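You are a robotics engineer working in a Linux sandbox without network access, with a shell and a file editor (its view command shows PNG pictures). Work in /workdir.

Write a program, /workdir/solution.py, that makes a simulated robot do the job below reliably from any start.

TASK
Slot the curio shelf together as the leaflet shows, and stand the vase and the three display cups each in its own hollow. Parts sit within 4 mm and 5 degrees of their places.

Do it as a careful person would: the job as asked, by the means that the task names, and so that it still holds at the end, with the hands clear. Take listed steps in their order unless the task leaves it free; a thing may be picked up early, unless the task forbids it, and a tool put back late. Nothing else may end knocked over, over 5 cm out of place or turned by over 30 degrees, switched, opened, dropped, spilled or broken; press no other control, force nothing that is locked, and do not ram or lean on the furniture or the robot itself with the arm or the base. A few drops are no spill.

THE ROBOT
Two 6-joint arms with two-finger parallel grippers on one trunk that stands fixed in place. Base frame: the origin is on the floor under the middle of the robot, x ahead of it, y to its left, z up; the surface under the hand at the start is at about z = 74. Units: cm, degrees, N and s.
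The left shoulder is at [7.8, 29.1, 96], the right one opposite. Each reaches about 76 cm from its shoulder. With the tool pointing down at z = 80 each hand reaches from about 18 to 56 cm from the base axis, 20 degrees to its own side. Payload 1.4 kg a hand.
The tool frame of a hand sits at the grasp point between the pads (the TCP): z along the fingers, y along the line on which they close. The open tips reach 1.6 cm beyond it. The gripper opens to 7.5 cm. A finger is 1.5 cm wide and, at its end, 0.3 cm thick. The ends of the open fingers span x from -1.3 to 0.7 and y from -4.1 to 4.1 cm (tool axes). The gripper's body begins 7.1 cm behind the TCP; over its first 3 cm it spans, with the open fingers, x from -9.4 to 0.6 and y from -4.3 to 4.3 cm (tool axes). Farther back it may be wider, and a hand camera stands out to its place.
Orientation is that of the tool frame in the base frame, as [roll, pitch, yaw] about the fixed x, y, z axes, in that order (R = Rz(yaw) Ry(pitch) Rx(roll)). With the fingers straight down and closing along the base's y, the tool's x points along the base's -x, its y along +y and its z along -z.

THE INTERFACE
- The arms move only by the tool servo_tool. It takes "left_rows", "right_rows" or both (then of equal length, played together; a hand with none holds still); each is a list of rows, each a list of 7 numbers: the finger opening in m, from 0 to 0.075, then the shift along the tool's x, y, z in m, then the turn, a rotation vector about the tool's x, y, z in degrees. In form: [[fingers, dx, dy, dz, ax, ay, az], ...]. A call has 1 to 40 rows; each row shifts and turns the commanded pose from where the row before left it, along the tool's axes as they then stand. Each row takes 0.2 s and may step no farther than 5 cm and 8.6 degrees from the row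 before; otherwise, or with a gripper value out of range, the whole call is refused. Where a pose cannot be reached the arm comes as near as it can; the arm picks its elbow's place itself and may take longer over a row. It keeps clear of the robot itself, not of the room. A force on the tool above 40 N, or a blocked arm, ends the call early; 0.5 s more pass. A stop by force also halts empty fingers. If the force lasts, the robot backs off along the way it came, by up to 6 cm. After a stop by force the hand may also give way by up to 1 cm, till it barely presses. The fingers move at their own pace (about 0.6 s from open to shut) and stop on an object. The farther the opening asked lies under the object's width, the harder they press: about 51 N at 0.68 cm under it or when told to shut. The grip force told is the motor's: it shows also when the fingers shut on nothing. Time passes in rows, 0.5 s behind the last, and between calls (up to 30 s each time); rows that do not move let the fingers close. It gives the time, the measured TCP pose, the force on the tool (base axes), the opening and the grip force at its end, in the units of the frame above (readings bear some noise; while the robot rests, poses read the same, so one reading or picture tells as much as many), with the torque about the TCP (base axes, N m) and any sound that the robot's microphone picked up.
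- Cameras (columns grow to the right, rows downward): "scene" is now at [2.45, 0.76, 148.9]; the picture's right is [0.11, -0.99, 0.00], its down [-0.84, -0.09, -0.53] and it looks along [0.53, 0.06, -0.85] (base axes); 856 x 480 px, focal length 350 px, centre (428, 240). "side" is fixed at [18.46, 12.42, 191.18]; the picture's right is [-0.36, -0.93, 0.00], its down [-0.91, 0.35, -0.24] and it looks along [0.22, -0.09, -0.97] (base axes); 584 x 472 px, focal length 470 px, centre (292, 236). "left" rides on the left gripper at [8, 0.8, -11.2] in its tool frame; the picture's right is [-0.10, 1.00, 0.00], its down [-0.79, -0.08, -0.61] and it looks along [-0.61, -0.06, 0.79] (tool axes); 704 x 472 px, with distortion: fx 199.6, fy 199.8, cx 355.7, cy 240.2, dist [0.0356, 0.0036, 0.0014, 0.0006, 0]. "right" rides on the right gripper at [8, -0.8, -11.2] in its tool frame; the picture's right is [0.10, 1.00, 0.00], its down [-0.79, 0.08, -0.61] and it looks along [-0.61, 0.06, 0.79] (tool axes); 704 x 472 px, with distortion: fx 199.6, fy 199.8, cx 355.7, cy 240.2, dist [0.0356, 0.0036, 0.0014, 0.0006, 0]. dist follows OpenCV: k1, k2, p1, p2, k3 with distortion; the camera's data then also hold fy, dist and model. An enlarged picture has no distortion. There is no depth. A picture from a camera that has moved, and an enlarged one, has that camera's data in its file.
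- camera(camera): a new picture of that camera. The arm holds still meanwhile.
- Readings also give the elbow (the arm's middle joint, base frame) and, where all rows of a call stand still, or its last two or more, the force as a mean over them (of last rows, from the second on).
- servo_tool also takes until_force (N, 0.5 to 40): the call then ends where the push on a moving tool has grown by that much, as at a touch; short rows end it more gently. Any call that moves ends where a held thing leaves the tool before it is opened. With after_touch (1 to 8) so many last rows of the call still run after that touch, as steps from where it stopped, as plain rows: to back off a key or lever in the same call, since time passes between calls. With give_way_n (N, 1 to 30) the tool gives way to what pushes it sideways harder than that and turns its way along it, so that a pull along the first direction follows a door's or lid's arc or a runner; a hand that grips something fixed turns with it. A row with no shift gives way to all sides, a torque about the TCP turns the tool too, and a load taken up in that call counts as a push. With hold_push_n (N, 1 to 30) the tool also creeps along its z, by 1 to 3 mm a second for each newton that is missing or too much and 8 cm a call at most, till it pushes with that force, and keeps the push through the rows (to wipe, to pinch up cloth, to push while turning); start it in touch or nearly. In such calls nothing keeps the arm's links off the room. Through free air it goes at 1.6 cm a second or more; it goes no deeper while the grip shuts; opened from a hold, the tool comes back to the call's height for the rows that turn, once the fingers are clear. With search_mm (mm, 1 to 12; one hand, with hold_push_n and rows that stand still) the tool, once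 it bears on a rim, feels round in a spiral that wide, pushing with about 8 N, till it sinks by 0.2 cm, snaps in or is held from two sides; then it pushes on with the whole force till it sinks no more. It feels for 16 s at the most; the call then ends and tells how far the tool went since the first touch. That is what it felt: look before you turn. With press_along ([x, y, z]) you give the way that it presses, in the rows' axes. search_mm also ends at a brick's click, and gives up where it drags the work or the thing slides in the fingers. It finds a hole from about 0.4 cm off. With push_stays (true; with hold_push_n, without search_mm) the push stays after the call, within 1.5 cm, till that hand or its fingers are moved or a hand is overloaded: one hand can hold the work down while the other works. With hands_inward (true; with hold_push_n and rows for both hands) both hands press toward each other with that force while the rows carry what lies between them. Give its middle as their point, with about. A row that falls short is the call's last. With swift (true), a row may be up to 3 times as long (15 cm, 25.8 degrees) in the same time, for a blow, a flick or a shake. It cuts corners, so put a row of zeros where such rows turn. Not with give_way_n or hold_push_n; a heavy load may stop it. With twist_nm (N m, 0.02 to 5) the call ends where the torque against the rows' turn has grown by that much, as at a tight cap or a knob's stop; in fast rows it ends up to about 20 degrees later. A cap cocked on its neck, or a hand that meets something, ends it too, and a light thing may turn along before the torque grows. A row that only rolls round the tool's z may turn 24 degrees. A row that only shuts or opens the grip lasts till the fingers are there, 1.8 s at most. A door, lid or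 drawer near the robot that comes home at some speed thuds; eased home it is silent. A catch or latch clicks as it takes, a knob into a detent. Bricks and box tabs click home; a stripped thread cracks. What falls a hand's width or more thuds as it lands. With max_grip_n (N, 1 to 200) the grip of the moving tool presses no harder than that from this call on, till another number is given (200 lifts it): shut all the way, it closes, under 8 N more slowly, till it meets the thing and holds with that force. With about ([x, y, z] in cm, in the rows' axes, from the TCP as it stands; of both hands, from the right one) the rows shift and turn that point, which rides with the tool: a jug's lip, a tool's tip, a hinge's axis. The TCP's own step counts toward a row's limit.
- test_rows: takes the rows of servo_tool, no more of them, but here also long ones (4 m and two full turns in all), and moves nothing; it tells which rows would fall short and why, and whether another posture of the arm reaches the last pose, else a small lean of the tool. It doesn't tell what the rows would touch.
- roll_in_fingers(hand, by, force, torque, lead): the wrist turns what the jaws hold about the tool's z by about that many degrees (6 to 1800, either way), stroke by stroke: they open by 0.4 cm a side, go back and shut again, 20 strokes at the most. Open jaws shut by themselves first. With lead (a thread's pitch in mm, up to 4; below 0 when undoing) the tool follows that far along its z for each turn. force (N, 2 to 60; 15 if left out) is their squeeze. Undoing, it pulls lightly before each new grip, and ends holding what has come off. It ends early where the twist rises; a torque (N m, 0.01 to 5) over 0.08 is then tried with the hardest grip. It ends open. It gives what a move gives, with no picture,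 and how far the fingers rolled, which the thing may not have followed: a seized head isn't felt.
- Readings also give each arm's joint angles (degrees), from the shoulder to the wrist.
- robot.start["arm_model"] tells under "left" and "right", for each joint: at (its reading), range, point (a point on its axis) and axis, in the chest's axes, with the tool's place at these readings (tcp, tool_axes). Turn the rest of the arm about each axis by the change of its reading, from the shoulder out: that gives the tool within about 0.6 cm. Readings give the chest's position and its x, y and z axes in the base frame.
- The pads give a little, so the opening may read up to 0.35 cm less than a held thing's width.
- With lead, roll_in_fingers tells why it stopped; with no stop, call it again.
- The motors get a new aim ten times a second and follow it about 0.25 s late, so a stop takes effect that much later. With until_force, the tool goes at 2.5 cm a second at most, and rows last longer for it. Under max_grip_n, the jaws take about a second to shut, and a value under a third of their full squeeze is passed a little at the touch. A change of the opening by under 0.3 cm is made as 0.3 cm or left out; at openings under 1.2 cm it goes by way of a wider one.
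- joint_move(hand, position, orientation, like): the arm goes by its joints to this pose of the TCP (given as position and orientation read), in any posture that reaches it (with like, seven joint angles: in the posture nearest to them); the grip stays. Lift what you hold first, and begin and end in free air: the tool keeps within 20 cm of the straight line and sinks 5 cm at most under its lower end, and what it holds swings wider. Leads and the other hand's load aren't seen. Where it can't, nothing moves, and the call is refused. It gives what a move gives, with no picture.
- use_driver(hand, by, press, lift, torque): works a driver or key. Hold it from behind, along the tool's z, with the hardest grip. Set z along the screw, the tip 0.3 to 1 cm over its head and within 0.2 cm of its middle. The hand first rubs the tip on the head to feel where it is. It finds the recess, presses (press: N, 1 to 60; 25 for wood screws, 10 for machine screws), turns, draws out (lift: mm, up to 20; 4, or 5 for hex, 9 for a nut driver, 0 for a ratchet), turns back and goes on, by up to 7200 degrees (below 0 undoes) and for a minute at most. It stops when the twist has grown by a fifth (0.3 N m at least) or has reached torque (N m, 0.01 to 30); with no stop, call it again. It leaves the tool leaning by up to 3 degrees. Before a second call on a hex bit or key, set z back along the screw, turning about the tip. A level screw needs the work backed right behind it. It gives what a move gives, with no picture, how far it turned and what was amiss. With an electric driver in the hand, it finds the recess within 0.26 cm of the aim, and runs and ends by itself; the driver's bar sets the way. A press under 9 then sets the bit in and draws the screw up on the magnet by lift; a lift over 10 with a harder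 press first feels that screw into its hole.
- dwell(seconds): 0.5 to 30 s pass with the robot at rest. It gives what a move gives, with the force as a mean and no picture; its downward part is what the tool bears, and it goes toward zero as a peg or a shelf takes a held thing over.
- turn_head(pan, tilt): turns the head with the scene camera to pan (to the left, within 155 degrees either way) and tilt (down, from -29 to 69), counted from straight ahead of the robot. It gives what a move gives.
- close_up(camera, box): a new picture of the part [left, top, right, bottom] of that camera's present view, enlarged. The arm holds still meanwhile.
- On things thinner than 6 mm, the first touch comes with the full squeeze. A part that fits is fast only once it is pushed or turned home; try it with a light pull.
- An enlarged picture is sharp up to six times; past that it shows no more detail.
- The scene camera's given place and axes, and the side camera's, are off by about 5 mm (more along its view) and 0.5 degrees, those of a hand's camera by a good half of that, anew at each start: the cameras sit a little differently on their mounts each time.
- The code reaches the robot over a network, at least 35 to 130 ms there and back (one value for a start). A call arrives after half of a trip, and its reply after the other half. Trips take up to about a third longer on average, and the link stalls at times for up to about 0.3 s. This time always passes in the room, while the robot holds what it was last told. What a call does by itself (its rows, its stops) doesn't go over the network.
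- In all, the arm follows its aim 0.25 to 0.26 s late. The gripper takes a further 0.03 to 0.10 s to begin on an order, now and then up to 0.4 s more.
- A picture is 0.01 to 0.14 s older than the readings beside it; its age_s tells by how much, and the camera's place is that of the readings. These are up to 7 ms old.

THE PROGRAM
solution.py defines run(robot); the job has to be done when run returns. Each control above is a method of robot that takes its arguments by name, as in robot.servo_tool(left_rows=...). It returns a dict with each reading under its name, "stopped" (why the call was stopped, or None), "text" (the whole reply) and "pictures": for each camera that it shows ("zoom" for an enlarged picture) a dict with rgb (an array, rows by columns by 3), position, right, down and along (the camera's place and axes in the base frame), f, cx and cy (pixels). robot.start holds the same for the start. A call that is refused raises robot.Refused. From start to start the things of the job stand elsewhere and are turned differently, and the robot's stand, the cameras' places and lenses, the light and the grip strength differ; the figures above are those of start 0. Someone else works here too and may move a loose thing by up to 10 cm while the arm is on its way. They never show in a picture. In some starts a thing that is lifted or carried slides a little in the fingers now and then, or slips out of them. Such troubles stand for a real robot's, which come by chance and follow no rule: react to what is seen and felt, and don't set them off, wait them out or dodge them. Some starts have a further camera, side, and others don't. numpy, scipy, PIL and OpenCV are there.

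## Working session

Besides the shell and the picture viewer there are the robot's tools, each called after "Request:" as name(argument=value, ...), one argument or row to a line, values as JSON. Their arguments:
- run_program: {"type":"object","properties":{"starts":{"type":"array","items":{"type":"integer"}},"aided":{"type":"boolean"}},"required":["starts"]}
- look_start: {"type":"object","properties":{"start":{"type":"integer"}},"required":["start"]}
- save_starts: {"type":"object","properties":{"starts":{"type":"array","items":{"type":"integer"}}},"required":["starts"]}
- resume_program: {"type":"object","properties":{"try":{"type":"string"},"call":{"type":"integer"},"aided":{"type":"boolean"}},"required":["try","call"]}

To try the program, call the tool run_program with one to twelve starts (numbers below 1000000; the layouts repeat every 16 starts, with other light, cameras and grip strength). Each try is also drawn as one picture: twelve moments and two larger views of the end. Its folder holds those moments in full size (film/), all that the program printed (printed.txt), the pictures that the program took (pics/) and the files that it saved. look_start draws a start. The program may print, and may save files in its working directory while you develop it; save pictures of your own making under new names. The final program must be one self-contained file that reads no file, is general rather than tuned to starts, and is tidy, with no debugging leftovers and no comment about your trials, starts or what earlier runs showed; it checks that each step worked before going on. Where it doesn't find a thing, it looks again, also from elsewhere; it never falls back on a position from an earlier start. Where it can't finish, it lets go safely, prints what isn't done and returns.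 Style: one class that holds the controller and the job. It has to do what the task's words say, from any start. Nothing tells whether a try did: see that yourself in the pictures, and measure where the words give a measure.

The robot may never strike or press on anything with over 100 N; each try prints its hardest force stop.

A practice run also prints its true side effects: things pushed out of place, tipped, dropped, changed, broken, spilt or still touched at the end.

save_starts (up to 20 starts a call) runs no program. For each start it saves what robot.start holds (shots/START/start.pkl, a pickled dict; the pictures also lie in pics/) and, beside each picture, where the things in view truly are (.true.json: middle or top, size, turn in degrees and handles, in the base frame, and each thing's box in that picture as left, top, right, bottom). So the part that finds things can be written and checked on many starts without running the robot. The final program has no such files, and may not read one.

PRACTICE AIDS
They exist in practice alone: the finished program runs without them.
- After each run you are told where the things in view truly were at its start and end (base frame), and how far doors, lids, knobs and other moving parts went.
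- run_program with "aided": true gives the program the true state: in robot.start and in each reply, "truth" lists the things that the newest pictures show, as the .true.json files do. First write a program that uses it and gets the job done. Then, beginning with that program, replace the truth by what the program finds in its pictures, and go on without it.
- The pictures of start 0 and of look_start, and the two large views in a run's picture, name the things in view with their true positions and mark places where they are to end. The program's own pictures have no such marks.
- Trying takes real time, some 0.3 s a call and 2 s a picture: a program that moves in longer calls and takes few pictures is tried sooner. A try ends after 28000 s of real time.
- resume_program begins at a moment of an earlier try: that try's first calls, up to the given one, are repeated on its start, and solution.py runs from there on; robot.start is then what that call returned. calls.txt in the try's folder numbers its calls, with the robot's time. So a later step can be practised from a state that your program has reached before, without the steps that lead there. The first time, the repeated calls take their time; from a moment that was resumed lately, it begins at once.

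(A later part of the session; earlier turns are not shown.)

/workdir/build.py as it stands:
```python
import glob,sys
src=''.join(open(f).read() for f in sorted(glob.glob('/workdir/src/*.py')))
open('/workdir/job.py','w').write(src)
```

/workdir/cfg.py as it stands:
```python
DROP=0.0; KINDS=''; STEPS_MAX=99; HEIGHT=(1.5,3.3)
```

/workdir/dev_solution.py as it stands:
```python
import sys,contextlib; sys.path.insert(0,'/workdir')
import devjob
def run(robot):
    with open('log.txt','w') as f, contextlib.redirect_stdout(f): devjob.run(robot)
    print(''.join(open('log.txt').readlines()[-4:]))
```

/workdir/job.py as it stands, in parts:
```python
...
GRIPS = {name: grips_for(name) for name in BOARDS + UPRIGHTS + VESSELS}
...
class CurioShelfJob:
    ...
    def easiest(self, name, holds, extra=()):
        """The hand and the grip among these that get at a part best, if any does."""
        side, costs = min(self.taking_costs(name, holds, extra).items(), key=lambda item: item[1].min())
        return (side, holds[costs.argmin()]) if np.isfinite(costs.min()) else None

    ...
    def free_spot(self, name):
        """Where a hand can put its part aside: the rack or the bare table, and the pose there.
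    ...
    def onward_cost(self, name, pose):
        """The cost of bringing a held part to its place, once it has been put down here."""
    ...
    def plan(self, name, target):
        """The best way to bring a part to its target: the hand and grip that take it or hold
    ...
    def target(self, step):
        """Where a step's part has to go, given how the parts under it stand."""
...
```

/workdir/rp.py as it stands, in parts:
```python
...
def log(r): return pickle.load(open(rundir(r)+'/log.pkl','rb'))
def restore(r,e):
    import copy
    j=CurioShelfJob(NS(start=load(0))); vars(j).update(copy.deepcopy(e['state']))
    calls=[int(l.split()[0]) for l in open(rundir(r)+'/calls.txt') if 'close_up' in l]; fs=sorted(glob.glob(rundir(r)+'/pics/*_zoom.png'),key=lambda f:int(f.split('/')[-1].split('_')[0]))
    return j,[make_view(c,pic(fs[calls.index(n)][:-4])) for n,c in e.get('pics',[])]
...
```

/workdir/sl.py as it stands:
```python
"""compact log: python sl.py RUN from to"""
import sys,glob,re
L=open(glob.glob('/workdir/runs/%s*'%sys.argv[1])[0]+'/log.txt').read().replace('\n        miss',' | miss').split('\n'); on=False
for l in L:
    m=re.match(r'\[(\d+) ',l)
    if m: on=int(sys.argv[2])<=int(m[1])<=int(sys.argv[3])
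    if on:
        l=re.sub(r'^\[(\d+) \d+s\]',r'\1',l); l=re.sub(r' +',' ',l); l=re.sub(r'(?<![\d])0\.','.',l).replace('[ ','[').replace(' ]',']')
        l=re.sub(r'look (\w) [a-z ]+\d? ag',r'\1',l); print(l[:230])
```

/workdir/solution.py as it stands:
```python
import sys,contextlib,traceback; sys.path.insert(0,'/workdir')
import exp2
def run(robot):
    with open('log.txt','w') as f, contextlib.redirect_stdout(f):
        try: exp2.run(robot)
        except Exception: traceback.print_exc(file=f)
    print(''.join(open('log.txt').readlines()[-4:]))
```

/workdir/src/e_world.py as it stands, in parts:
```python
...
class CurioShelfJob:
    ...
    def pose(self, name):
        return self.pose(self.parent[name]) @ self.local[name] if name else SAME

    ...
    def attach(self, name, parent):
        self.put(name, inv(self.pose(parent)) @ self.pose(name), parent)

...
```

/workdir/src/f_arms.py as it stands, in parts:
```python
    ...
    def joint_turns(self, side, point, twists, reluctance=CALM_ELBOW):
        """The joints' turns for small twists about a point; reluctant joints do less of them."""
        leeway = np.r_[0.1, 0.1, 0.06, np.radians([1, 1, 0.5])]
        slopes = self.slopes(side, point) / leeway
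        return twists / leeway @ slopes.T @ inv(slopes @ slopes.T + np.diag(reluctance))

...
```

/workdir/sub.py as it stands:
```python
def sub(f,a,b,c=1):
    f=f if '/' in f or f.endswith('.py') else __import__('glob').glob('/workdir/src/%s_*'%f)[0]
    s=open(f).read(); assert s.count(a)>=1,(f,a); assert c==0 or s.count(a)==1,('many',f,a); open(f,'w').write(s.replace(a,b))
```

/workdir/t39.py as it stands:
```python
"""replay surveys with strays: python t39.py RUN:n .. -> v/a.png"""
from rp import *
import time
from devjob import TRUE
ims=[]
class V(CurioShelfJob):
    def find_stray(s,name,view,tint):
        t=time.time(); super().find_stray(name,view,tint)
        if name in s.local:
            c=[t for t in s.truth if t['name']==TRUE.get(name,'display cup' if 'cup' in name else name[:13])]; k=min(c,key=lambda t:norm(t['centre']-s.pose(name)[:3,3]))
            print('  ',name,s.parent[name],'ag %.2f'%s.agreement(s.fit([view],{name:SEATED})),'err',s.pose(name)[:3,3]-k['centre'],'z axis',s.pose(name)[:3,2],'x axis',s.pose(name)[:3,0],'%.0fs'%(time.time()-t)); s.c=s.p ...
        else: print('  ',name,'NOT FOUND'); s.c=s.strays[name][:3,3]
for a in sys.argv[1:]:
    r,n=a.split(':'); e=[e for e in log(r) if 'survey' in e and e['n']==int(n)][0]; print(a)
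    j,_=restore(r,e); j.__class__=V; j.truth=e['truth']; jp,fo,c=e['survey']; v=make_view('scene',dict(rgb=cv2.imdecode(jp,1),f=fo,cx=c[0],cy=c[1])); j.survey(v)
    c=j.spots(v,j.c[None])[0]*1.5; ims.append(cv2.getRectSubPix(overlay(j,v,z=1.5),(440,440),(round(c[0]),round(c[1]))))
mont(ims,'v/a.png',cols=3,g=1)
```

```bash
cd /workdir && cat > t41.py <<'E'
"""plans for a part in a logged state: python t41.py RUN:n:name:step ..."""
from rp import *
import time
def show(g): return None if g is None else 'w%.1f at %s z %s'%(g.width,g.pose[:3,3].round(1),g.pose[:3,2].round(1))
for a in sys.argv[1:]:
    r,n,name,step=a.split(':'); e=[e for e in log(r) if 'step' in e and e['n']>=int(n)][0]
    j,_=restore(r,e); t=time.time(); p=j.plan(name,j.target(int(step))); w=j.easiest(name,GRIPS[name])
    print(a,e['n'],'at',j.pose(name)[:3,3],'z',j.pose(name)[:3,2],'x',j.pose(name)[:3,0],'\n  cost %.1f'%p.cost,p.side,show(p.grip),'->',show(p.next_grip),'| easiest',w and (w[0],show(w[1])),'%.1fs'%(time.time()-t))
    if w:
        j.arms[w[0]].grip=w[1]; j.attach(name,w[0]); j.local[name]=inv(w[1].pose)
        try: b,s=j.free_spot(name); print('  spot',b,s[:3,3],s[:3,2],'onward %.1f'%j.onward_cost(name,j.pose(b)@s))
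        except Trouble as t: print(t)
E
python t41.py "026_start97:100:tall upright:2" "026_start98:120:tall upright:2" "026_start98:245:vase:5"; python ev2.py 026_start105 | cut -c1-900
```

```text
026_start97:100:tall upright:2 105 at [ 54.71 -31.08  77.6 ] z [-0.99  0.01  0.16] x [0.01 1.   0.01] 
  cost 9.3 right w1.2 at [ 0.  -1.6 -3.5] z [-0.   0.8 -0.6] -> w1.2 at [0.  0.5 5.6] z [-0.  -0.9 -0.5] | easiest ('right', 'w1.2 at [-0.  -1.8  4.4] z [-0.   0.9 -0.3]') 0.2s
  spot None [ 28.  -36.   76.9] [0. 1. 0.] onward 1.1
026_start98:120:tall upright:2 126 at [ 59.87 -28.42  79.03] z [ 0.98 -0.03 -0.18] x [0.03 1.   0.  ] 
  cost 10.5 right w1.2 at [ 0.   1.6 -0.5] z [-0.  -0.8  0.6] -> w1.2 at [ 0.  -0.5 -5.5] z [-0.   0.9  0.3] | easiest ('right', 'w1.2 at [ 0.   1.6 -4.5] z [-0.  -0.8  0.6]') 0.3s
  spot None [42.  -4.  76.9] [ 0.87 -0.5   0.  ] onward 1.4
026_start98:245:vase:5 250 at [38.57 31.8  76.48] z [-0.79 -0.62 -0.  ] x [ 0.  0. -1.] 
  cost 9.1 left w4.9 at [-0.5  0.  -0.2] z [ 0.9 -0.  -0.3] -> w2.6 at [ 0.7 -0.   4.9] z [-0.6  0.  -0.8] | easiest ('left', 'w4.9 at [-0.5  0.  -0.2] z [ 0.9 -0.  -0.3]') 1.5s
  spot None [32.09 12.35 77.19] [0.24 0.91 0.34] onward 0.8
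== 105 115(TR tall upR) D tall 2.4; 124 !tall is out of reach.; 158(TL medium board) D medium board 3.0; 232(TL blue cup) D blue cup 3.1; 321(TR u3) D u3 2.7; 385(PL u3) Not in place: tall, long board, yellow cup, short upright, short upright, short board, red cup
```

```bash
cd /workdir && OMP_NUM_THREADS=1 timeout 560 python dry.py 2>&1 | grep -v takes | cut -c1-200
```

```text
0 built 13 calls 221 cpu 30s {'gap': ((0.4), 142, 2, 'yellow cup', '12/16', [53.4, 10.3, 91.6], ['lower', 'line_up', 'move']), 'cargo': ((1.7), 127, 'long board', '3/16', ['lower', 'line_up', 'move'])
1 built 13 calls 238 cpu 34s {'gap': ((0.3), 150, 3, 'yellow cup', '12/16', [57.5, 3.3, 91.5], ['lower', 'line_up', 'move']), 'cargo': ((1.4), 110, 'short upright 1', '27/40', ['lower', 'line_up', 'mo
2 built 13 calls 204 cpu 27s {'gap': ((0.3), 134, 2, 'yellow cup', '12/16', [56.5, 0.5, 91.5], ['lower', 'line_up', 'move']), 'cargo': ((1.7), 97, 'short upright 3', '0/16', ['lower', 'line_up', 'move
3 built 13 calls 208 cpu 27s {'gap': ((-0.1), 159, 38, 'short upright 5', '5/18', [18.7, -28.6, 89.5], ['take', 'approach', 'move']), 'cargo': ((1.7), 120, 'long board', '3/16', ['lower', 'line_up', '
4 built 13 calls 226 cpu 30s {'gap': ((0.1), 206, 5, 'short board', '12/16', [56.6, 25.9, 97.5], ['lower', 'line_up', 'move']), 'cargo': ((1.4), 112, 'short upright 3', '0/16', ['lower', 'line_up', 'm
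5 built 13 calls 212 cpu 26s {'gap': ((0.3), 142, 3, 'yellow cup', '12/16', [59.0, 4.3, 91.5], ['lower', 'line_up', 'move']), 'cargo': ((1.4), 105, 'short upright 3', '0/16', ['lower', 'line_up', 'mov
6 built 13 calls 204 cpu 26s {'gap': ((0.3), 134, 2, 'yellow cup', '12/16', [55.9, 2.6, 91.5], ['lower', 'line_up', 'move']), 'cargo': ((1.6), 119, 'long board', '3/16', ['lower', 'line_up', 'move'])}
7 built 13 calls 203 cpu 25s {'gap': ((0.4), 70, 2, 'blue cup', '12/16', [53.1, 5.1, 84.4], ['lower', 'line_up', 'move']), 'cargo': ((1.4), 96, 'short upright 3', '0/16', ['lower', 'line_up', 'move'])
8 built 13 calls 229 cpu 35s {'gap': ((0.4), 150, 2, 'yellow cup', '12/16', [53.6, 7.6, 91.5], ['lower', 'line_up', 'move']), 'cargo': ((1.5), 111, 'short upright 1', '27/40', ['lower', 'line_up', 'mo
9 built 13 calls 233 cpu 32s {'gap': ((0.1), 223, 38, 'red cup', '12/16', [56.6, 30.9, 75.6], ['take', 'approach', 'glide']), 'cargo': ((1.5), 116, 'short upright 3', '27/40', ['lower', 'line_up', 'mo
10 built 13 calls 205 cpu 23s {'gap': ((0.3), 135, 2, 'yellow cup', '12/16', [55.2, 0.0, 91.5], ['lower', 'line_up', 'move']), 'cargo': ((1.4), 97, 'short upright 1', '0/16', ['lower', 'line_up', 'mov
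11 built 13 calls 217 cpu 30s {'gap': ((0.1), 54, 2, 'long board', '12/16', [40.5, 14.4, 74.2], ['lower', 'line_up', 'move']), 'cargo': ((1.6), 54, 'long board', '1/16', ['lower', 'line_up', 'move'])}
12 built 13 calls 225 cpu 28s {'gap': ((0.0), 53, 1, 'medium board', '12/16', [35.3, 22.7, 74.2], ['lower', 'line_up', 'move']), 'cargo': ((1.7), 106, 'short upright 3', '0/16', ['lower', 'line_up', '
13 built 13 calls 212 cpu 27s {'gap': ((0.3), 142, 3, 'yellow cup', '12/16', [60.3, 9.7, 91.5], ['lower', 'line_up', 'move']), 'cargo': ((0.6), 171, 'short upright 1', '2/15', ['lower', 'sink', 'sink'
14 built 13 calls 213 cpu 30s {'gap': ((-0.0), 53, 2, 'medium board', '12/16', [33.0, 9.9, 74.1], ['lower', 'line_up', 'move']), 'cargo': ((1.7), 108, 'short upright 3', '0/16', ['lower', 'line_up', '
15 built 13 calls 198 cpu 24s {'gap': ((0.4), 127, 3, 'yellow cup', '12/16', [53.2, 6.1, 91.6], ['lower', 'line_up', 'move']), 'cargo': ((0.2), 189, 'red cup', '0/15', ['do_step', 'pick', 'glide'])}
```

```bash
cd /workdir && timeout 500 python seq.py 022_start52 2>&1 | tail -3 | cut -c1-200; echo "DROP=1.0; KINDS='tall,vase'; STEPS_MAX=99; HEIGHT=(1.5,3.6)" > cfg.py; cp dev_solution.py solution.py
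```

```text
022_start52{'left': 0.23, 'right': -0.33} 14 mean [-0.06  0.    0.    0.73] rms [0.09 0.05 0.05] >.2: 0
```

Request:
run_program(
  starts=[97,98,105,100,106,109,110,111],
  aided=true,
)

```text
start 97: the program ran to its end; ended at 1485 s after 696 calls; force stops 0; side effects: none; picture: runs/030_start97/film.png
truly, at the start (base frame, cm): shelf plinth middle [56.6, 3.7, 75.3], turned -99.0 degrees; short upright middle [35.7, -18.7, 79.0], turned -91.0 degrees; short upright middle [35.6, -24.7, 79.0], turned -91.0 degrees; short upright middle [35.6, -30.7, 79.0], turned -91.0 degrees; short upright middle [45.3, -18.8, 79.0], turned -91.0 degrees; short upright middle [45.2, -24.8, 79.0], turned -91.0 degrees; tall upright middle [45.2, -30.8, 82.6], turned -91.0 degrees; medium shelf board middle [31.1, 14.6, 74.6], turned -93.0 degrees; display cup middle [31.3, 37.8, 75.5], turned 71.0 degrees; long shelf board middle [40.7, 6.9, 74.6], turned -92.0 degrees; display cup middle [41.1, 35.1, 75.5], turned 78.0 degrees; short shelf board middle [32.5, -6.6, 74.6], turned -89.0 degrees; display cup middle [59.4, 34.4, 75.5], turned -121.0 degrees; bud vase middle [49.6, 30.0, 78.8], turned 106.0 degrees; slotted block middle [40.4, -24.8, 75.0], turned -91.0 degrees; drip pan middle [46.5, -46.5, 75.1], turned 0.0 degrees
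truly, at the end (base frame, cm): shelf plinth middle [56.6, 3.7, 75.3], turned -99.0 degrees; short upright middle [55.1, -5.1, 94.0], turned -98.0 degrees; short upright middle [56.6, 4.8, 94.0], turned -99.0 degrees; short upright middle [57.4, 9.1, 86.8], turned -99.0 degrees; short upright middle [58.7, 17.0, 79.6], turned -99.0 degrees; short upright middle [56.4, 3.2, 79.6], turned -99.0 degrees; tall upright middle [54.4, -9.7, 83.2], turned -99.0 degrees; medium shelf board middle [57.6, 10.1, 83.2], turned -99.0 degrees; display cup middle [58.2, 13.3, 85.0], turned -30.0 degrees; long shelf board middle [55.9, -0.3, 90.4], turned -99.0 degrees; display cup middle [56.0, -0.1, 92.2], turned -5.0 degrees; short shelf board middle [55.9, -0.2, 97.6], turned -99.0 degrees; display cup middle [55.9, -0.1, 99.4], turned -153.0 degrees; bud vase middle [55.4, -3.3, 81.0], turned 103.0 degrees
        miss 0.06 above [0.01 0.01] lean 0.3  at [-0.01  0.06]
[690 1475s]   placed real 1943s robot 1602s
[696 1484s] SURVEY 1s missing [] built 13 off {}
[696 1484s] END real 1954s

start 98: the program ran to its end; ended at 1294 s after 635 calls; force stops 0; side effects: none; picture: runs/030_start98/film.png
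truly, at the start (base frame, cm): shelf plinth middle [56.1, 6.8, 75.3], turned -81.0 degrees; short upright middle [41.9, -15.8, 79.0], turned -91.0 degrees; short upright middle [41.8, -21.8, 79.0], turned -91.0 degrees; short upright middle [41.6, -27.8, 79.0], turned -91.0 degrees; short upright middle [51.5, -16.0, 79.0], turned -91.0 degrees; short upright middle [51.4, -22.0, 79.0], turned -91.0 degrees; tall upright middle [51.2, -28.0, 82.6], turned -91.0 degrees; medium shelf board middle [29.2, 16.7, 74.6], turned -89.0 degrees; display cup middle [36.3, 38.1, 75.5], turned -69.0 degrees; long shelf board middle [41.6, 12.4, 74.6], turned -85.0 degrees; display cup middle [69.0, 32.7, 75.5], turned 167.0 degrees; short shelf board middle [31.2, -10.5, 74.6], turned -102.0 degrees; display cup middle [65.3, 43.3, 75.5], turned -31.0 degrees; bud vase middle [46.7, 33.2, 78.8], turned 48.0 degrees; drip pan middle [46.5, -41.5, 75.1], turned 0.0 degrees; notched bearer middle [46.5, -52.2, 75.0], turned 0.0 degrees
truly, at the end (base frame, cm): shelf plinth middle [56.1, 6.8, 75.3], turned -81.0 degrees; short upright middle [54.0, 20.2, 79.6], turned -81.0 degrees; short upright middle [55.2, 12.2, 86.8], turned -81.0 degrees; short upright middle [57.3, -2.0, 94.0], turned -81.0 degrees; short upright middle [56.1, 6.3, 79.6], turned -81.0 degrees; short upright middle [55.8, 7.9, 94.0], turned -81.0 degrees; tall upright middle [58.1, -6.5, 83.2], turned -81.0 degrees; medium shelf board middle [55.1, 13.2, 83.2], turned -81.0 degrees; display cup middle [54.5, 16.5, 85.0], turned -37.0 degrees; long shelf board middle [56.6, 2.8, 90.4], turned -81.0 degrees; display cup middle [56.5, 3.0, 92.2], turned 144.0 degrees; short shelf board middle [56.5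, 2.9, 97.6], turned -81.0 degrees; display cup middle [56.5, 3.0, 99.4], turned -71.0 degrees; bud vase middle [57.1, -0.1, 81.0], turned 46.0 degrees
        miss 0.05 above [0.01 0.01] lean 0.3  at [-0.05 -0.  ]
[629 1284s]   placed real 1676s robot 1376s
[635 1294s] SURVEY 1s missing [] built 13 off {}
[635 1294s] END real 1687s

start 105: the program ran to its end; ended at 1531 s after 738 calls; force stops 0; side effects: none; picture: runs/030_start105/film.png
truly, at the start (base frame, cm): shelf plinth middle [62.6, 2.3, 75.3], turned -87.0 degrees; short upright middle [38.5, -26.4, 79.0], turned -93.0 degrees; short upright middle [38.1, -32.4, 79.0], turned -93.0 degrees; short upright middle [37.8, -38.4, 79.0], turned -93.0 degrees; short upright middle [48.0, -26.9, 79.0], turned -93.0 degrees; short upright middle [47.7, -32.9, 79.0], turned -93.0 degrees; tall upright middle [47.4, -38.9, 82.6], turned -93.0 degrees; medium shelf board middle [39.6, 10.1, 74.6], turned -90.0 degrees; display cup middle [61.1, 29.0, 75.5], turned -64.0 degrees; long shelf board middle [49.5, -2.4, 74.6], turned -78.0 degrees; display cup middle [69.0, 23.7, 75.5], turned 85.0 degrees; short shelf board middle [37.2, -12.1, 74.6], turned -79.0 degrees; display cup middle [72.2, 32.2, 75.5], turned 121.0 degrees; bud vase middle [45.6, 31.3, 78.8], turned -1.0 degrees; slotted block middle [42.9, -32.7, 75.0], turned -93.0 degrees
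truly, at the end (base frame, cm): shelf plinth middle [62.6, 2.3, 75.3], turned -87.0 degrees; short upright middle [61.9, 15.8, 79.6], turned -87.0 degrees; short upright middle [62.2, 7.8, 86.8], turned -87.0 degrees; short upright middle [63.0, -6.5, 94.0], turned -87.0 degrees; short upright middle [62.6, 1.8, 79.6], turned -87.0 degrees; short upright middle [62.4, 3.5, 94.0], turned -87.0 degrees; tall upright middle [63.3, -11.2, 83.2], turned 93.0 degrees; medium shelf board middle [62.2, 8.8, 83.2], turned -87.0 degrees; display cup middle [62.1, 12.0, 85.0], turned -118.0 degrees; long shelf board middle [62.7, -1.7, 90.4], turned -87.0 degrees; display cup middle [62.7, -1.5, 92.2], turned 96.0 degrees; short shelf board middle [62.7, -1.5, 97.6], turned 93.0 degrees; display cup middle [62.8, -1.5, 99.4], turned 139.0 degrees; bud vase middle [63.1, -4.8, 81.0], turned -90.0 degrees
        miss 0.02 above [0.03 0.03] lean 0.3  at [ 0.01 -0.02]
[732 1521s]   placed real 2102s robot 1743s
[738 1531s] SURVEY 1s missing [] built 13 off {}
[738 1531s] END real 2111s

start 100: the program ran to its end; ended at 731 s after 361 calls; force stops 0; side effects: none; picture: runs/030_start100/film.png
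truly, at the start (base frame, cm): shelf plinth middle [60.1, 18.4, 75.3], turned 92.0 degrees; short upright middle [43.8, -10.4, 79.0], turned -83.0 degrees; short upright middle [44.5, -16.4, 79.0], turned -83.0 degrees; short upright middle [45.1, -22.3, 79.0], turned -83.0 degrees; short upright middle [53.3, -9.3, 79.0], turned -83.0 degrees; short upright middle [54.0, -15.3, 79.0], turned -83.0 degrees; tall upright middle [54.7, -21.3, 82.6], turned -83.0 degrees; medium shelf board middle [38.5, 28.9, 74.6], turned -91.0 degrees; display cup middle [35.3, 46.6, 75.5], turned 167.0 degrees; long shelf board middle [48.0, 20.8, 74.6], turned -97.0 degrees; display cup middle [53.2, 51.9, 75.5], turned 99.0 degrees; short shelf board middle [42.3, 1.6, 74.6], turned 166.0 degrees; display cup middle [51.5, 43.9, 75.5], turned 75.0 degrees; bud vase middle [81.2, 45.4, 78.8], turned 18.0 degrees; notched bearer middle [51.5, -47.2, 75.0], turned 0.0 degrees; drip pan middle [51.5, -36.5, 75.1], turned 0.0 degrees
truly, at the end (base frame, cm): shelf plinth middle [60.1, 18.4, 75.3], turned 92.0 degrees; short upright middle [60.7, 4.9, 79.6], turned -87.0 degrees; short upright middle [60.4, 12.9, 86.8], turned -86.0 degrees; short upright middle [44.9, -22.2, 79.0], turned -84.0 degrees; short upright middle [60.1, 18.9, 79.6], turned -87.0 degrees; short upright middle [53.8, -15.2, 79.0], turned -81.0 degrees; tall upright middle [60.5, -16.3, 76.1], turned 6.0 degrees; medium shelf board middle [60.4, 11.9, 83.2], turned 93.0 degrees; display cup middle [60.7, 8.6, 85.0], turned 59.0 degrees; long shelf board middle [48.0, 20.8, 74.6], turned -97.0 degrees; display cup middle [53.2, 51.9, 75.5], turned 99.0 degrees; short shelf board middle [42.3, 1.6,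 74.6], turned 166.0 degrees; display cup middle [51.5, 43.9, 75.5], turned 75.0 degrees; bud vase middle [59.8, 25.3, 81.0], turned -25.0 degrees
[355 720s]   placed real 851s robot 665s
[361 730s] SURVEY 1s missing [] built 6 off {}
Not in place: tall upright, long board, yellow cup, short upright, short upright, short board, red cup
[361 730s] END real 861s

start 106: the program ran to its end; ended at 1290 s after 649 calls; force stops 0; side effects: none; picture: runs/030_start106/film.png
truly, at the start (base frame, cm): shelf plinth middle [55.0, 6.0, 75.3], turned -79.0 degrees; short upright middle [44.8, -20.4, 79.0], turned -78.0 degrees; short upright middle [46.1, -26.3, 79.0], turned -78.0 degrees; short upright middle [47.3, -32.2, 79.0], turned -78.0 degrees; short upright middle [54.2, -18.4, 79.0], turned -78.0 degrees; short upright middle [55.4, -24.3, 79.0], turned -78.0 degrees; tall upright middle [56.7, -30.2, 82.6], turned -78.0 degrees; medium shelf board middle [32.0, 20.5, 74.6], turned -85.0 degrees; display cup middle [41.8, 28.9, 75.5], turned -66.0 degrees; long shelf board middle [40.8, 4.6, 74.6], turned -92.0 degrees; display cup middle [69.9, 27.7, 75.5], turned -15.0 degrees; short shelf board middle [31.7, -13.5, 74.6], turned -89.0 degrees; display cup middle [50.6, 28.9, 75.5], turned -50.0 degrees; bud vase middle [64.8, 40.2, 78.8], turned 72.0 degrees; drip pan middle [46.5, -46.5, 75.1], turned 0.0 degrees; notched bearer middle [46.5, -57.2, 75.0], turned 0.0 degrees
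truly, at the end (base frame, cm): shelf plinth middle [55.0, 6.0, 75.3], turned -79.0 degrees; short upright middle [52.5, 19.3, 79.6], turned -79.0 degrees; short upright middle [54.6, 7.3, 94.0], turned -79.0 degrees; short upright middle [53.9, 11.5, 86.8], turned -79.0 degrees; short upright middle [55.0, 5.6, 79.6], turned -79.0 degrees; short upright middle [56.5, -2.6, 94.0], turned -79.0 degrees; tall upright middle [57.4, -7.2, 83.2], turned -79.0 degrees; medium shelf board middle [53.7, 12.5, 83.2], turned -79.0 degrees; display cup middle [53.2, 15.7, 85.0], turned -140.0 degrees; long shelf board middle [55.6, 2.1, 90.4], turned -79.0 degrees; display cup middle [55.5, 2.3, 92.2], turned -12.0 degrees; short shelf board middle [55.5, 2.4, 97.6], turned -79.0 degrees; display cup middle [55.5, 2.5, 99.4], turned -53.0 degrees; bud vase middle [56.1, -0.8, 81.0], turned 13.0 degrees
        miss 0.09 above [0.03 0.03] lean 0.3  at [0.   0.09]
[643 1280s]   placed real 1742s robot 1413s
[649 1290s] SURVEY 1s missing [] built 13 off {}
[649 1290s] END real 1751s

start 109: the program ran to its end; ended at 1331 s after 660 calls; force stops 0; side effects: none; picture: runs/030_start109/film.png
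truly, at the start (base frame, cm): shelf plinth middle [59.8, 11.2, 75.3], turned -91.0 degrees; short upright middle [42.1, -12.1, 79.0], turned -84.0 degrees; short upright middle [42.7, -18.1, 79.0], turned -84.0 degrees; short upright middle [43.4, -24.0, 79.0], turned -84.0 degrees; short upright middle [51.6, -11.1, 79.0], turned -84.0 degrees; short upright middle [52.3, -17.1, 79.0], turned -84.0 degrees; tall upright middle [52.9, -23.0, 82.6], turned -84.0 degrees; medium shelf board middle [35.8, 25.6, 74.6], turned -94.0 degrees; display cup middle [49.8, 28.2, 75.5], turned -87.0 degrees; long shelf board middle [47.1, 11.4, 74.6], turned -94.0 degrees; display cup middle [63.9, 47.4, 75.5], turned 11.0 degrees; short shelf board middle [37.3, 6.6, 74.6], turned -100.0 degrees; display cup middle [62.9, 36.6, 75.5], turned -169.0 degrees; bud vase middle [48.1, 48.1, 78.8], turned -41.0 degrees; notched bearer middle [51.5, -47.2, 75.0], turned 0.0 degrees; notched bearer middle [51.5, -51.5, 75.0], turned 0.0 degrees
truly, at the end (base frame, cm): shelf plinth middle [59.8, 11.2, 75.3], turned -91.0 degrees; short upright middle [60.0, 24.7, 79.6], turned -91.0 degrees; short upright middle [59.9, 16.7, 86.8], turned -91.0 degrees; short upright middle [59.8, 12.4, 94.0], turned -91.0 degrees; short upright middle [59.8, 10.7, 79.6], turned -91.0 degrees; short upright middle [59.7, 2.3, 94.0], turned -91.0 degrees; tall upright middle [59.6, -2.3, 83.2], turned -91.0 degrees; medium shelf board middle [59.9, 17.7, 83.2], turned -91.0 degrees; display cup middle [59.9, 20.9, 85.0], turned -73.0 degrees; long shelf board middle [59.7, 7.2, 90.4], turned -91.0 degrees; display cup middle [59.7, 7.3, 92.2], turned -21.0 degrees; short shelf board middle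 [59.7, 7.3, 97.6], turned -91.0 degrees; display cup middle [59.7, 7.3, 99.4], turned -177.0 degrees; bud vase middle [59.5, 4.3, 81.0], turned -133.0 degrees
        miss 0.03 above [0.02 0.02] lean 0.3  at [-0.01  0.02]
[654 1322s]   placed real 1753s robot 1443s
[660 1331s] SURVEY 1s missing [] built 13 off {}
[660 1331s] END real 1763s

start 110: the program ran to its end; ended at 1438 s after 690 calls; force stops 0; side effects: none; picture: runs/030_start110/film.png
truly, at the start (base frame, cm): shelf plinth middle [50.2, 11.7, 75.3], turned 104.0 degrees; short upright middle [47.8, -10.8, 79.0], turned -96.0 degrees; short upright middle [47.2, -16.8, 79.0], turned -96.0 degrees; short upright middle [46.6, -22.7, 79.0], turned -96.0 degrees; short upright middle [57.3, -11.7, 79.0], turned -96.0 degrees; short upright middle [56.7, -17.7, 79.0], turned -96.0 degrees; tall upright middle [56.2, -23.7, 82.6], turned -96.0 degrees; medium shelf board middle [26.0, 24.9, 74.6], turned -89.0 degrees; display cup middle [25.9, 54.2, 75.5], turned -167.0 degrees; long shelf board middle [48.5, 38.5, 74.6], turned -162.0 degrees; display cup middle [40.3, 50.7, 75.5], turned 106.0 degrees; short shelf board middle [32.7, -1.0, 74.6], turned 57.0 degrees; display cup middle [56.3, 52.3, 75.5], turned 93.0 degrees; bud vase middle [31.0, 40.8, 78.8], turned 22.0 degrees; drip pan middle [41.5, -36.5, 75.1], turned 0.0 degrees; notched bearer middle [41.5, -47.2, 75.0], turned 0.0 degrees
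truly, at the end (base frame, cm): shelf plinth middle [50.2, 11.7, 75.3], turned 104.0 degrees; short upright middle [53.4, -1.4, 79.6], turned -76.0 degrees; short upright middle [51.4, 6.3, 86.8], turned -76.0 degrees; short upright middle [48.0, 20.2, 94.0], turned -76.0 degrees; short upright middle [50.0, 12.2, 79.6], turned -76.0 degrees; short upright middle [50.3, 10.5, 94.0], turned -76.0 degrees; tall upright middle [47.0, 24.8, 83.2], turned -76.0 degrees; medium shelf board middle [51.7, 5.4, 83.2], turned 104.0 degrees; display cup middle [52.4, 2.0, 85.0], turned 71.0 degrees; long shelf board middle [49.2, 15.5, 90.4], turned 104.0 degrees; display cup middle [49.1, 15.3, 92.2], turned 7.0 degrees; short shelf board middle [49.1, 15.3, 97.6], turned 104.0 degrees; display cup middle [49.1, 15.4, 99.4], turned 16.0 degrees; bud vase middle [48.3, 18.5, 81.0], turned 68.0 degrees
        miss 0.09 above [0.02 0.02] lean 0.2  at [-0.06  0.06]
[684 1428s]   placed real 1893s robot 1575s
[690 1437s] SURVEY 1s missing [] built 13 off {}
[690 1437s] END real 1904s

start 111: the program ran to its end; ended at 1305 s after 634 calls; force stops 0; side effects: none; picture: runs/030_start111/film.png
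truly, at the start (base frame, cm): shelf plinth middle [51.5, 7.6, 75.3], turned -79.0 degrees; short upright middle [43.7, -14.4, 79.0], turned -91.0 degrees; short upright middle [43.5, -20.4, 79.0], turned -91.0 degrees; short upright middle [43.4, -26.4, 79.0], turned -91.0 degrees; short upright middle [53.3, -14.6, 79.0], turned -91.0 degrees; short upright middle [53.1, -20.6, 79.0], turned -91.0 degrees; tall upright middle [53.0, -26.6, 82.6], turned -91.0 degrees; medium shelf board middle [33.4, 31.8, 74.6], turned 177.0 degrees; display cup middle [57.5, 30.3, 75.5], turned 22.0 degrees; long shelf board middle [36.5, 2.8, 74.6], turned -86.0 degrees; display cup middle [40.9, 46.3, 75.5], turned -6.0 degrees; short shelf board middle [28.2, -15.7, 74.6], turned 89.0 degrees; display cup middle [28.3, 43.0, 75.5], turned -160.0 degrees; bud vase middle [54.9, 40.4, 78.8], turned 80.0 degrees; drip pan middle [41.5, -41.5, 75.1], turned 0.0 degrees; notched bearer middle [41.5, -52.2, 75.0], turned 0.0 degrees
truly, at the end (base frame, cm): shelf plinth middle [51.5, 7.6, 75.3], turned -79.0 degrees; short upright middle [48.8, 20.9, 79.6], turned -79.0 degrees; short upright middle [50.3, 13.0, 86.8], turned -79.0 degrees; short upright middle [53.2, -1.1, 94.0], turned -78.0 degrees; short upright middle [51.5, 7.1, 79.6], turned -79.0 degrees; short upright middle [51.2, 8.8, 94.0], turned -79.0 degrees; tall upright middle [54.1, -5.6, 83.2], turned -79.0 degrees; medium shelf board middle [50.2, 14.0, 83.2], turned -79.0 degrees; display cup middle [49.6, 17.2, 85.0], turned -11.0 degrees; long shelf board middle [52.2, 3.7, 90.4], turned -78.0 degrees; display cup middle [52.3, 3.8, 92.2], turned -102.0 degrees; short shelf board middle [52.2, 3.8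, 97.6], turned 101.0 degrees; display cup middle [52.1, 3.9, 99.4], turned 105.0 degrees; bud vase middle [52.8, 0.8, 81.0], turned 1.0 degrees
        miss 0.20 above [0.03 0.03] lean 0.7  at [-0.19  0.06]
[628 1294s]   placed real 1683s robot 1368s
[634 1305s] SURVEY 1s missing [] built 13 off {}
[634 1305s] END real 1696s
```

```bash
cd /workdir; python ev2.py 030 | cut -c1-1500; python ins.py -q 030; python ins.py 030 | grep -E "FAIL|p6" | cut -c1-250
```

```text
== 100 96(TR tall upR) D tall 3.1; 105 !tall is out of reach.; 177(PR medium board) press 6 RIM; 177 !! call 178 [stopped in row 34 (right hand): the arm was blocked; the commanded pose is now the measured one] [0.7, 30.7, 0.0, 74.4, 45.9, 48.1, -48.2] [43.6, 75.6, 0.0, 82.0, -72.3, 130.3, 89.7]; 177 !right arm stopped: stopped in row 34 (right hand): the arm was blocked; the commanded pose is now the measured one.; 226(TL blue cup) *display cup at [36.1 46.4 75.5] 165.0 was [35.3 46.6 75.5]; 269(TL vase) D vase 2.4; 361(PL u3) Not in place: tall, long board, yellow cup, short upright, short upright, short board, red cup
== 105 117(TR tall upR) D tall 3.4; 135(TR tall upR) PLACE right tall on None; 301(TL vase) D vase 2.6; 445(PR long board) press 6 RIM; 680(TL red cup) PLACE left red cup on None
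== 106 92(TR tall upR) D tall 1.5; 226(TL vase) D vase 3.3; 226 !! call 227 ["left hand out of reach, approached as far as the arm can: row 1 (row 1: the arm cant take that pose from this posture; short by 0.0 cm and 3.0 degrees)"] [-9.8, 46.7, 0.0, 80.8, 7.3, 91.1, 1.1] [-0.4, -10.3, 0.0, 74.; 374(PL long board) NOT IN
== 109 96(TR tall upR) D tall 2.4; 260(TL vase) D vase 1.6; 563(TL short board) PLACE left short board on None
== 110 96(TR tall upR) D tall 1.5; 278(TL vase) D vase 2.4; 574(PR short board) press 6 RIM; 581 NOT IN
== 111 102(TR tall upR) D tall 2.2; 237(TL vase) D vase 1.5; 360(PL long board) press 6 RIM; 367 NOT IN
== 97 94(TR tall upR) D tall 2.8; 269(TL vase) D vase 2.6; 284(TL vase) *bud vase at [49.6 30.6 78.8] 105.0 was [49.6 30 78.8]; 376(HANDOVER long board) !! call 377 [stopped in row 6 (left hand): the held thing left the tool; the commanded pose is now the measured one] [33.7, 33.2, 0.0, 87.4, 44.4, 70.2, -38.8] [0.0, -9.7, 0.0, 74.8, 49.5, 90.5, 0.3]; 376 !left arm stopped: stopped in row 6 (left hand): the held thing left the tool; the commanded pose is now the measured one.; 449(TL yellow cup) *display cup at [41.9 34.7 75.5] 73.0 was [41.1 35.1 75.5]
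== 98 104(TR tall upR) D tall 2.3; 226(TL blue cup) *display cup at [29.5 31 75.5] -76.0 was [36.3 38.1 75.5]; 228 !blue cup isnt where it was.; 282(TL vase) D vase 2.1
{'upright': 'direct 0, worked in 38, failed 0, looks/try 6.6', 'board': 'direct 0, worked in 22, failed 6, looks/try 6.6', 'cup': 'direct 22, worked in 0, failed 1, looks/try 4.4', 'vase': 'direct 8, worked in 0, failed 0, looks/try 4.4', 'tall': 'direct 0, worked in 7, failed 0, looks/try 6.9'}
00 155 r medium board FAIL h2.09,2.06@-.11,.15 e-.07,-.08,-.02|h1.43,1.26@-.12,.19|p3R|h1.49,.66@-.10,-.08|p6R
05 427 r long board OK h2.15,2.20@-.10,.09 e-.01,.03,-.03|h1.25,1.42@-.13,.12|p3R|h.54,1.42@-.12,.15|p6R|h.19,.08@-.07,-.05|h.05,-.06@-.00,-.04
06 353 l long board FAIL h1.83,1.81@-.18,.03 e.00,.09,-.07|h1.38,1.20@-.24,.05|p3R|h1.28,.11@-.28,.44
06 602 l red cup FAIL h.85,.85@-.17,.06 e.08,.11,.01|h.14,.14@-.26,.09
10 555 r short board FAIL h2.06,1.65@-.15,.02 e.04,-.13,-.04|p6R|h1.30,1.11@-.25,-.03
10 599 l short board FAIL h2.04,1.99@-.16,-.04 e.00,-.15,-.08|h1.31,1.28@-.22,-.08|p3R|h1.09,1.35@-.15,-.41
11 338 l long board FAIL h2.02,2.00@-.07,-.07 e.10,.08,-.08|h1.32,1.24@-.08,-.12|p3R|h1.32,.29@.03,-.17|p6R|h1.31,.11@.02,-.05
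11 367 l long board FAIL h2.01,2.01@-.11,-.02 e.08,.14,.01|h1.37,1.21@.09,-.08|p3R|h1.37,.51@.03,-.57
```

```bash
cd /workdir && python - <<'E'
from sub import sub
sub('h','''        turns = (self.joint_turns(side, middle, np.outer(np.minimum(2 * time, 1), home))
                 + self.joint_turns(side, middle, sway, STILL_ELBOW))
''','''        turns = (self.joint_turns(side, middle, np.outer(np.minimum(2 * time, 1), home))
                 + self.joint_turns(side, middle, sway, CALM_ELBOW if name in BOARDS else STILL_ELBOW))
''')
E
python t41.py "030_start100:100:tall upright:2" "030_start100:300:tall upright:2"; python t39.py 030_start100:105; python sl.py 030_start100 150 182 | cut -c1-200
```

```text
030_start100:100:tall upright:2 105 at [ 60.94 -15.85  76.17] z [-0.8  -0.58  0.17] x [0.19 0.02 0.98] 
  cost inf left w1.2 at [-0.  -0.1  6.2] z [-0.  -0.5 -0.9] -> None | easiest None 0.1s
030_start100:300:tall upright:2 311 at [ 61.01 -15.83  76.09] z [-0.8  -0.58  0.17] x [0.19 0.03 0.98] 
  cost inf left w1.2 at [-0.  -0.1  6.2] z [-0.  -0.5 -0.9] -> None | easiest None 0.1s
030_start100:105
   tall upright None ag 0.71 err [0.21 0.49 0.24] z axis [-0.8  -0.58  0.17] x axis [0.2  0.02 0.98] 1s
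150 r .83/.80 hand [.04 .01 .12] .2° part [.04 -.01 .01] .2° err [-.16 -.18 .13] yaw .0
151 width 1.15 58.4
155 r .73/.71 hand [-.11 -.2 -.21] .1° part [.01 -. .03] .4°
155 PLACE right medium board on plinth
158 r .88/.89 hand [.21 -.05 -.43] .8° part [-.05 . .1] .3° err [-.06 -.06 .02] yaw -.6 | miss .41 above [2.6 3.03] lean 1.9 at [-.14 -.36]
158 watch left
160 l .92/.87 hand [.11 .22 .11] .3° part [.01 -.01 -.04] .2°
164 r .92/.87 hand [.04 .01 .16] .1° part [-.02 .02 .01] .1° err [-.02 -.05 -.] yaw -.9 | miss .06 above [2.11 2.07] lean .2 at [.04 .]
168 r .91/.86 hand [.02 -.03 -.08] .1° part [.01 -. .] .1° err [-.07 -.08 -.02] yaw -.2 | miss .20 above [2.09 2.06] lean .2 at [-.11 .15]
172 r .91/.87 hand [-.01 .03 .04] .1° part [-. . -.01] .2° err [-.03 -.06 .05] yaw -.2 | miss .24 above [1.43 1.26] lean 1.2 at [-.12 .19]
172 press 3 RIM
177 r .92/.79 hand [-.07 .24 -.] .1° part [-.12 .01 -.] .2° err [-.05 -.06 -.02] yaw -.4 | miss .16 above [1.49 .66] lean 4.1 at [-.1 -.08]
177 press 6 RIM
 !! call 178 ['stopped in row 34 (right hand): the arm was blocked; the commanded pose is now the measured one'] [.7, 30.7, .0, 74.4, 45.9, 48.1, -48.2] [43.6, 75.6, .0, 82.0, -72.3, 130.3, 89.7]
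Setback: the right arm stopped: stopped in row 34 (right hand): the arm was blocked; the commanded pose is now the measured one.
```

View /workdir/v/a.png

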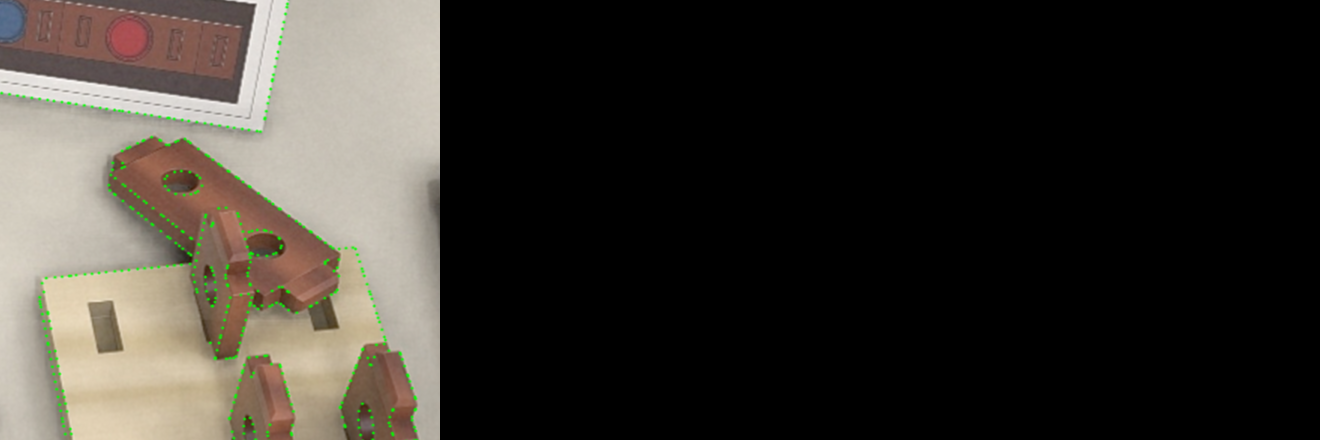

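```bash
cd /workdir && python build.py && awk 'length>100{c++} END{print c, NR}' job.py; python -c "import pyflakes" ; python -c "import pycodestyle"; python -c "import black"; python --version; cat > lint.py <<'E'
import ast,re,sys
s=open('/workdir/job.py').read(); t=ast.parse(s)
names=set()
for n in ast.walk(t):
    if isinstance(n,(ast.FunctionDef,ast.ClassDef)): names.add(n.name)
for n in t.body:
    if isinstance(n,ast.Assign):
        for k in n.targets: names|={x.id for x in ast.walk(k) if isinstance(x,ast.Name)}
    if isinstance(n,(ast.Import,ast.ImportFrom)): names|={a.asname or a.name for a in n.names}
print('used once:',[n for n in names if len(re.findall(r'\b%s\b'%n,s))<2])
top=names
for f in ast.walk(t):
    if isinstance(f,ast.FunctionDef):
        st={x.id for x in ast.walk(f) if isinstance(x,ast.Name) and isinstance(x.ctx,ast.Store)}|{a.arg for a in f.args.args}
        ld={x.id for x in ast.walk(f) if isinstance(x,ast.Name) and isinstance(x.ctx,ast.Load)}
        if st-ld-{'_','self'}: print('unused in',f.name,st-ld-{'_','self'})
        mod={n.name for n in t.body if isinstance(n,ast.FunctionDef)}
        if st&mod: print('shadows in',f.name,st&mod)
print('no docstring:',[f.name for f in ast.walk(t) if isinstance(f,ast.FunctionDef) and not ast.get_docstring(f) and f.end_lineno-f.lineno>5])
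print('long:',[(i+1,len(l)) for i,l in enumerate(s.split('\n')) if len(l)>100])
E
python lint.py; cat dry.py | head -70
```

```text
72 1989
Python 3.13.15
used once: ['__init__']
shadows in slab {'feet'}
shadows in panorama {'offset'}
no docstring: ['twist', '__init__', 'observe', 'take', 'hand_over', 'corners', 'cost']
long: [(268, 101), (298, 101), (335, 103), (374, 102), (421, 105), (461, 102), (533, 101), (538, 102), (539, 104), (549, 101), (600, 106), (665, 103), (673, 107), (744, 105), (816, 103), (840, 102), (844, 103), (862, 107), (905, 101), (1026, 101), (1070, 110), (1105, 101), (1116, 104), (1171, 101), (1178, 111), (1179, 107), (1185, 113), (1196, 102), (1198, 103), (1211, 109), (1232, 103), (1236, 101), (1291, 104), (1298, 103), (1346, 108), (1351, 109), (1365, 105), (1396, 102), (1432, 106), (1436, 101), (1445, 104), (1450, 104), (1457, 114), (1469, 103), (1474, 101), (1478, 106), (1497, 105), (1500, 101), (1501, 105), (1514, 119), (1543, 106), (1544, 108), (1560, 101), (1578, 102), (1588, 103), (1602, 106), (1605, 111), (1670, 107), (1673, 103), (1691, 112), (1723, 101), (1744, 109), (1794, 104), (1795, 102), (1799, 104), (1815, 103), (1868, 112), (1874, 108), (1886, 101), (1921, 127), (1924, 106), (1932, 112)]
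"""offline dry run with ideal arms and no vision: python dry.py [-v] [-m module.Class] L.."""
import sys,time,pickle,io,contextlib,traceback,importlib
exec(open('/workdir/build.py').read())
from job import *; import job; from lib0 import load; from types import SimpleNamespace as NS
from multiprocessing import Pool
np.set_printoptions(precision=1,suppress=True,linewidth=200)
class Fake:
    class Refused(Exception): pass
    def __init__(s,L):
        s.start=load(L); s.r={k:v for k,v in s.start.items() if k!='pictures'}; s.chest=shift(*s.r['chest position']); s.n=0; s.truth=[]; s.pics=[]; s.real=0; s.busy=(); s.worst={}; s.rows=0
        s.T={a:arm_frames(g,np.delete(s.r[a+'_joint angles'],2))[-1] for a,g in SIDES.items()}
    def servo_tool(s,**k):
        s.n+=1; j=s.j; assert s.n<700
        for a,g in SIDES.items():
            rows=k.get(a+'_rows')
            if rows is None: continue
            assert 1<=len(rows)<=40; Q=[]
            for r in np.array(rows):
                assert norm(r[1:4])<=.05 and norm(r[4:])<=8.6 and 0<=r[0]<=.075,r
                s.T[a]=s.T[a]@twist(np.r_[r[1:4]*100,r[4:]*DEGREE]); q,sp=arm_joints(g,s.T[a],0); Q.append(q); assert sp>-.01
            q=Q[-1]-FRICTION*j.arms[a].way; s.rows+=len(rows)
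            s.r[a+'_joint angles']=np.insert(q,2,0); s.r[a+'_width']=r[0]*100 or j.arms[a].grip.width
            T=s.chest@s.T[a]; s.r[a+'_position']=T[:3,3].tolist(); s.r[a+'_orientation']=Rotation.from_matrix(T[:3,:3]).as_euler('xyz',degrees=True).tolist()
            if len(rows)>14 and not any(f.name in('press','lift_off') for f in traceback.extract_stack()):
                Q=np.array(Q); own=j.family(a); gap=(clearance(j.arm_balls(a,Q,s.r[a+'_width']),j.obstacles(a,own+[j.focus]),5)-ARM_RADII)
                if gap.min()<s.worst.get('gap',(9,))[0]: s.worst['gap']=(round(gap.min(),1),s.n,int(gap.min(0).argmin()),j.focus,'%d/%d'%(gap.min(1).argmin(),len(rows)),j.arm_balls(a,Q,s.r[a+'_width']).reshape(-1,3)[gap.argmin()].round(1).tolist(),[f.name for f in traceback.extract_stack()[-6:-3]])
                if own:
                    gap=clearance(carry(arm_frames(g,Q)[:-12,-1]@j.local[own[0]],SHAPES[own[0]].cloud)+s.chest[:3,3],j.obstacles(a,own),5)
                    if gap.min()<s.worst.get('cargo',(9,))[0]: s.worst['cargo']=(round(gap.min(),1),s.n,own[0],'%d/%d'%(gap.min(1).argmin(),len(rows)),[f.name for f in traceback.extract_stack()[-6:-3]])
        s.r.update(stopped=None,text='',time=s.rows*.2+s.n*.6); return dict(s.r)
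    def joint_move(s,**k): return dict(s.r)
    def turn_head(s,**k): return dict(s.r)
def make(base):
  class Dry(base):
    focus=None
    def look_around(s,*a):
        for side in SIDES: s.park(side)
        if 'scene' not in s.local:
            local,parent,room,s.bare=pickle.load(open(f'/workdir/v/model{16+s.L}.pkl','rb')); s.room=[room[0],room[-1]]
            for n in local:
                if n in SHAPES or n=='scene': s.put(n,local[n],parent[n])
    def look(s,side,name,around=None):
        s.focus=name; return NS(hits={n:np.array([900.,1000]) for n in s.parts()})
    def belied(s,*a): return False
    def take(s,side,name,grip):
        s.focus=name; s.ev.append('T%s:%s%s'%(side[0].upper(),name.replace('short upright ','u').replace(' upright','').replace(' board','').replace(' cup',''),'' if name in VESSELS else '/%g'%grip.width)); super().take(side,name,grip)
    def draw_out(s,side,name,hook): s.focus=name; s.ev.append('DRAW'+side[0]); super().draw_out(side,name,hook)
    def watching_pose(s,side,name):
        h=super().watching_pose(side,name); p=carry(s.pose(name),feet(name)).mean(0)
        s.ev.append('w-' if h is None else 'w%.0f'%np.degrees(np.arccos(unit(p-(h@CAMERA_MOUNTS[side])[:3,3])@unit(p-s.pose(OTHER[side]+' camera')[:3,3])))+'/%.0f'%norm(p-h[:3,3])); return h
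    def place(s,name,base,*a):
        if base!='plinth': s.ev.append('aside(%s)'%base)
        return super().place(name,base,*a)
    def bear_down(s,side,motions,point,force): super().bear_down(side,motions,point,0)
    def sink(s,side,point,depth):
        a=s.pose(side); super().sink(side,point,depth); m=s.pose(side)@inv(a); e=np.r_[carry(m,point[None])[0]-point+depth*Z,untwist(m)[3:]*57]
        if np.abs(e).max()>.3: print('sink',e)
  return Dry
def one(L):
    base=CurioShelfJob
    if '-m' in sys.argv: m,c=sys.argv[sys.argv.index('-m')+1].split('.'); mod=importlib.import_module(m); mod.LIMIT=25; base=getattr(mod,c)
    f=Fake(L); j=f.j=make(base)(f); j.L=L; j.ev=[]; j.log=[]; j.t0=time.time(); out=io.StringIO()
    with contextlib.redirect_stdout(out):
        try: j.run()
        except Exception: traceback.print_exc(limit=-3,file=out)
    return '%d built %d calls %d cpu %.0fs %s\n   %s %s'%(L,len(j.built),f.n,time.time()-j.t0,str(f.worst).replace('np.float64',''),' '.join(j.ev[:45]) if '-v' in sys.argv else 'takes %d'%len(j.ev),out.getvalue()[-300:].replace('\n',' | '))
if __name__=='__main__':
    with Pool(2) as p:
        for r in p.imap(one,[int(a) for a in sys.argv[1:] if a.isdigit()] or range(16)): print(r,flush=True)Traceback (most recent call last):
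  File "<string>", line 1, in <module>
    import pyflakes
ModuleNotFoundError: No module named 'pyflakes'
Traceback (most recent call last):
  File "<string>", line 1, in <module>
    import pycodestyle
ModuleNotFoundError: No module named 'pycodestyle'
Traceback (most recent call last):
  File "<string>", line 1, in <module>
    import black
ModuleNotFoundError: No module named 'black'
```

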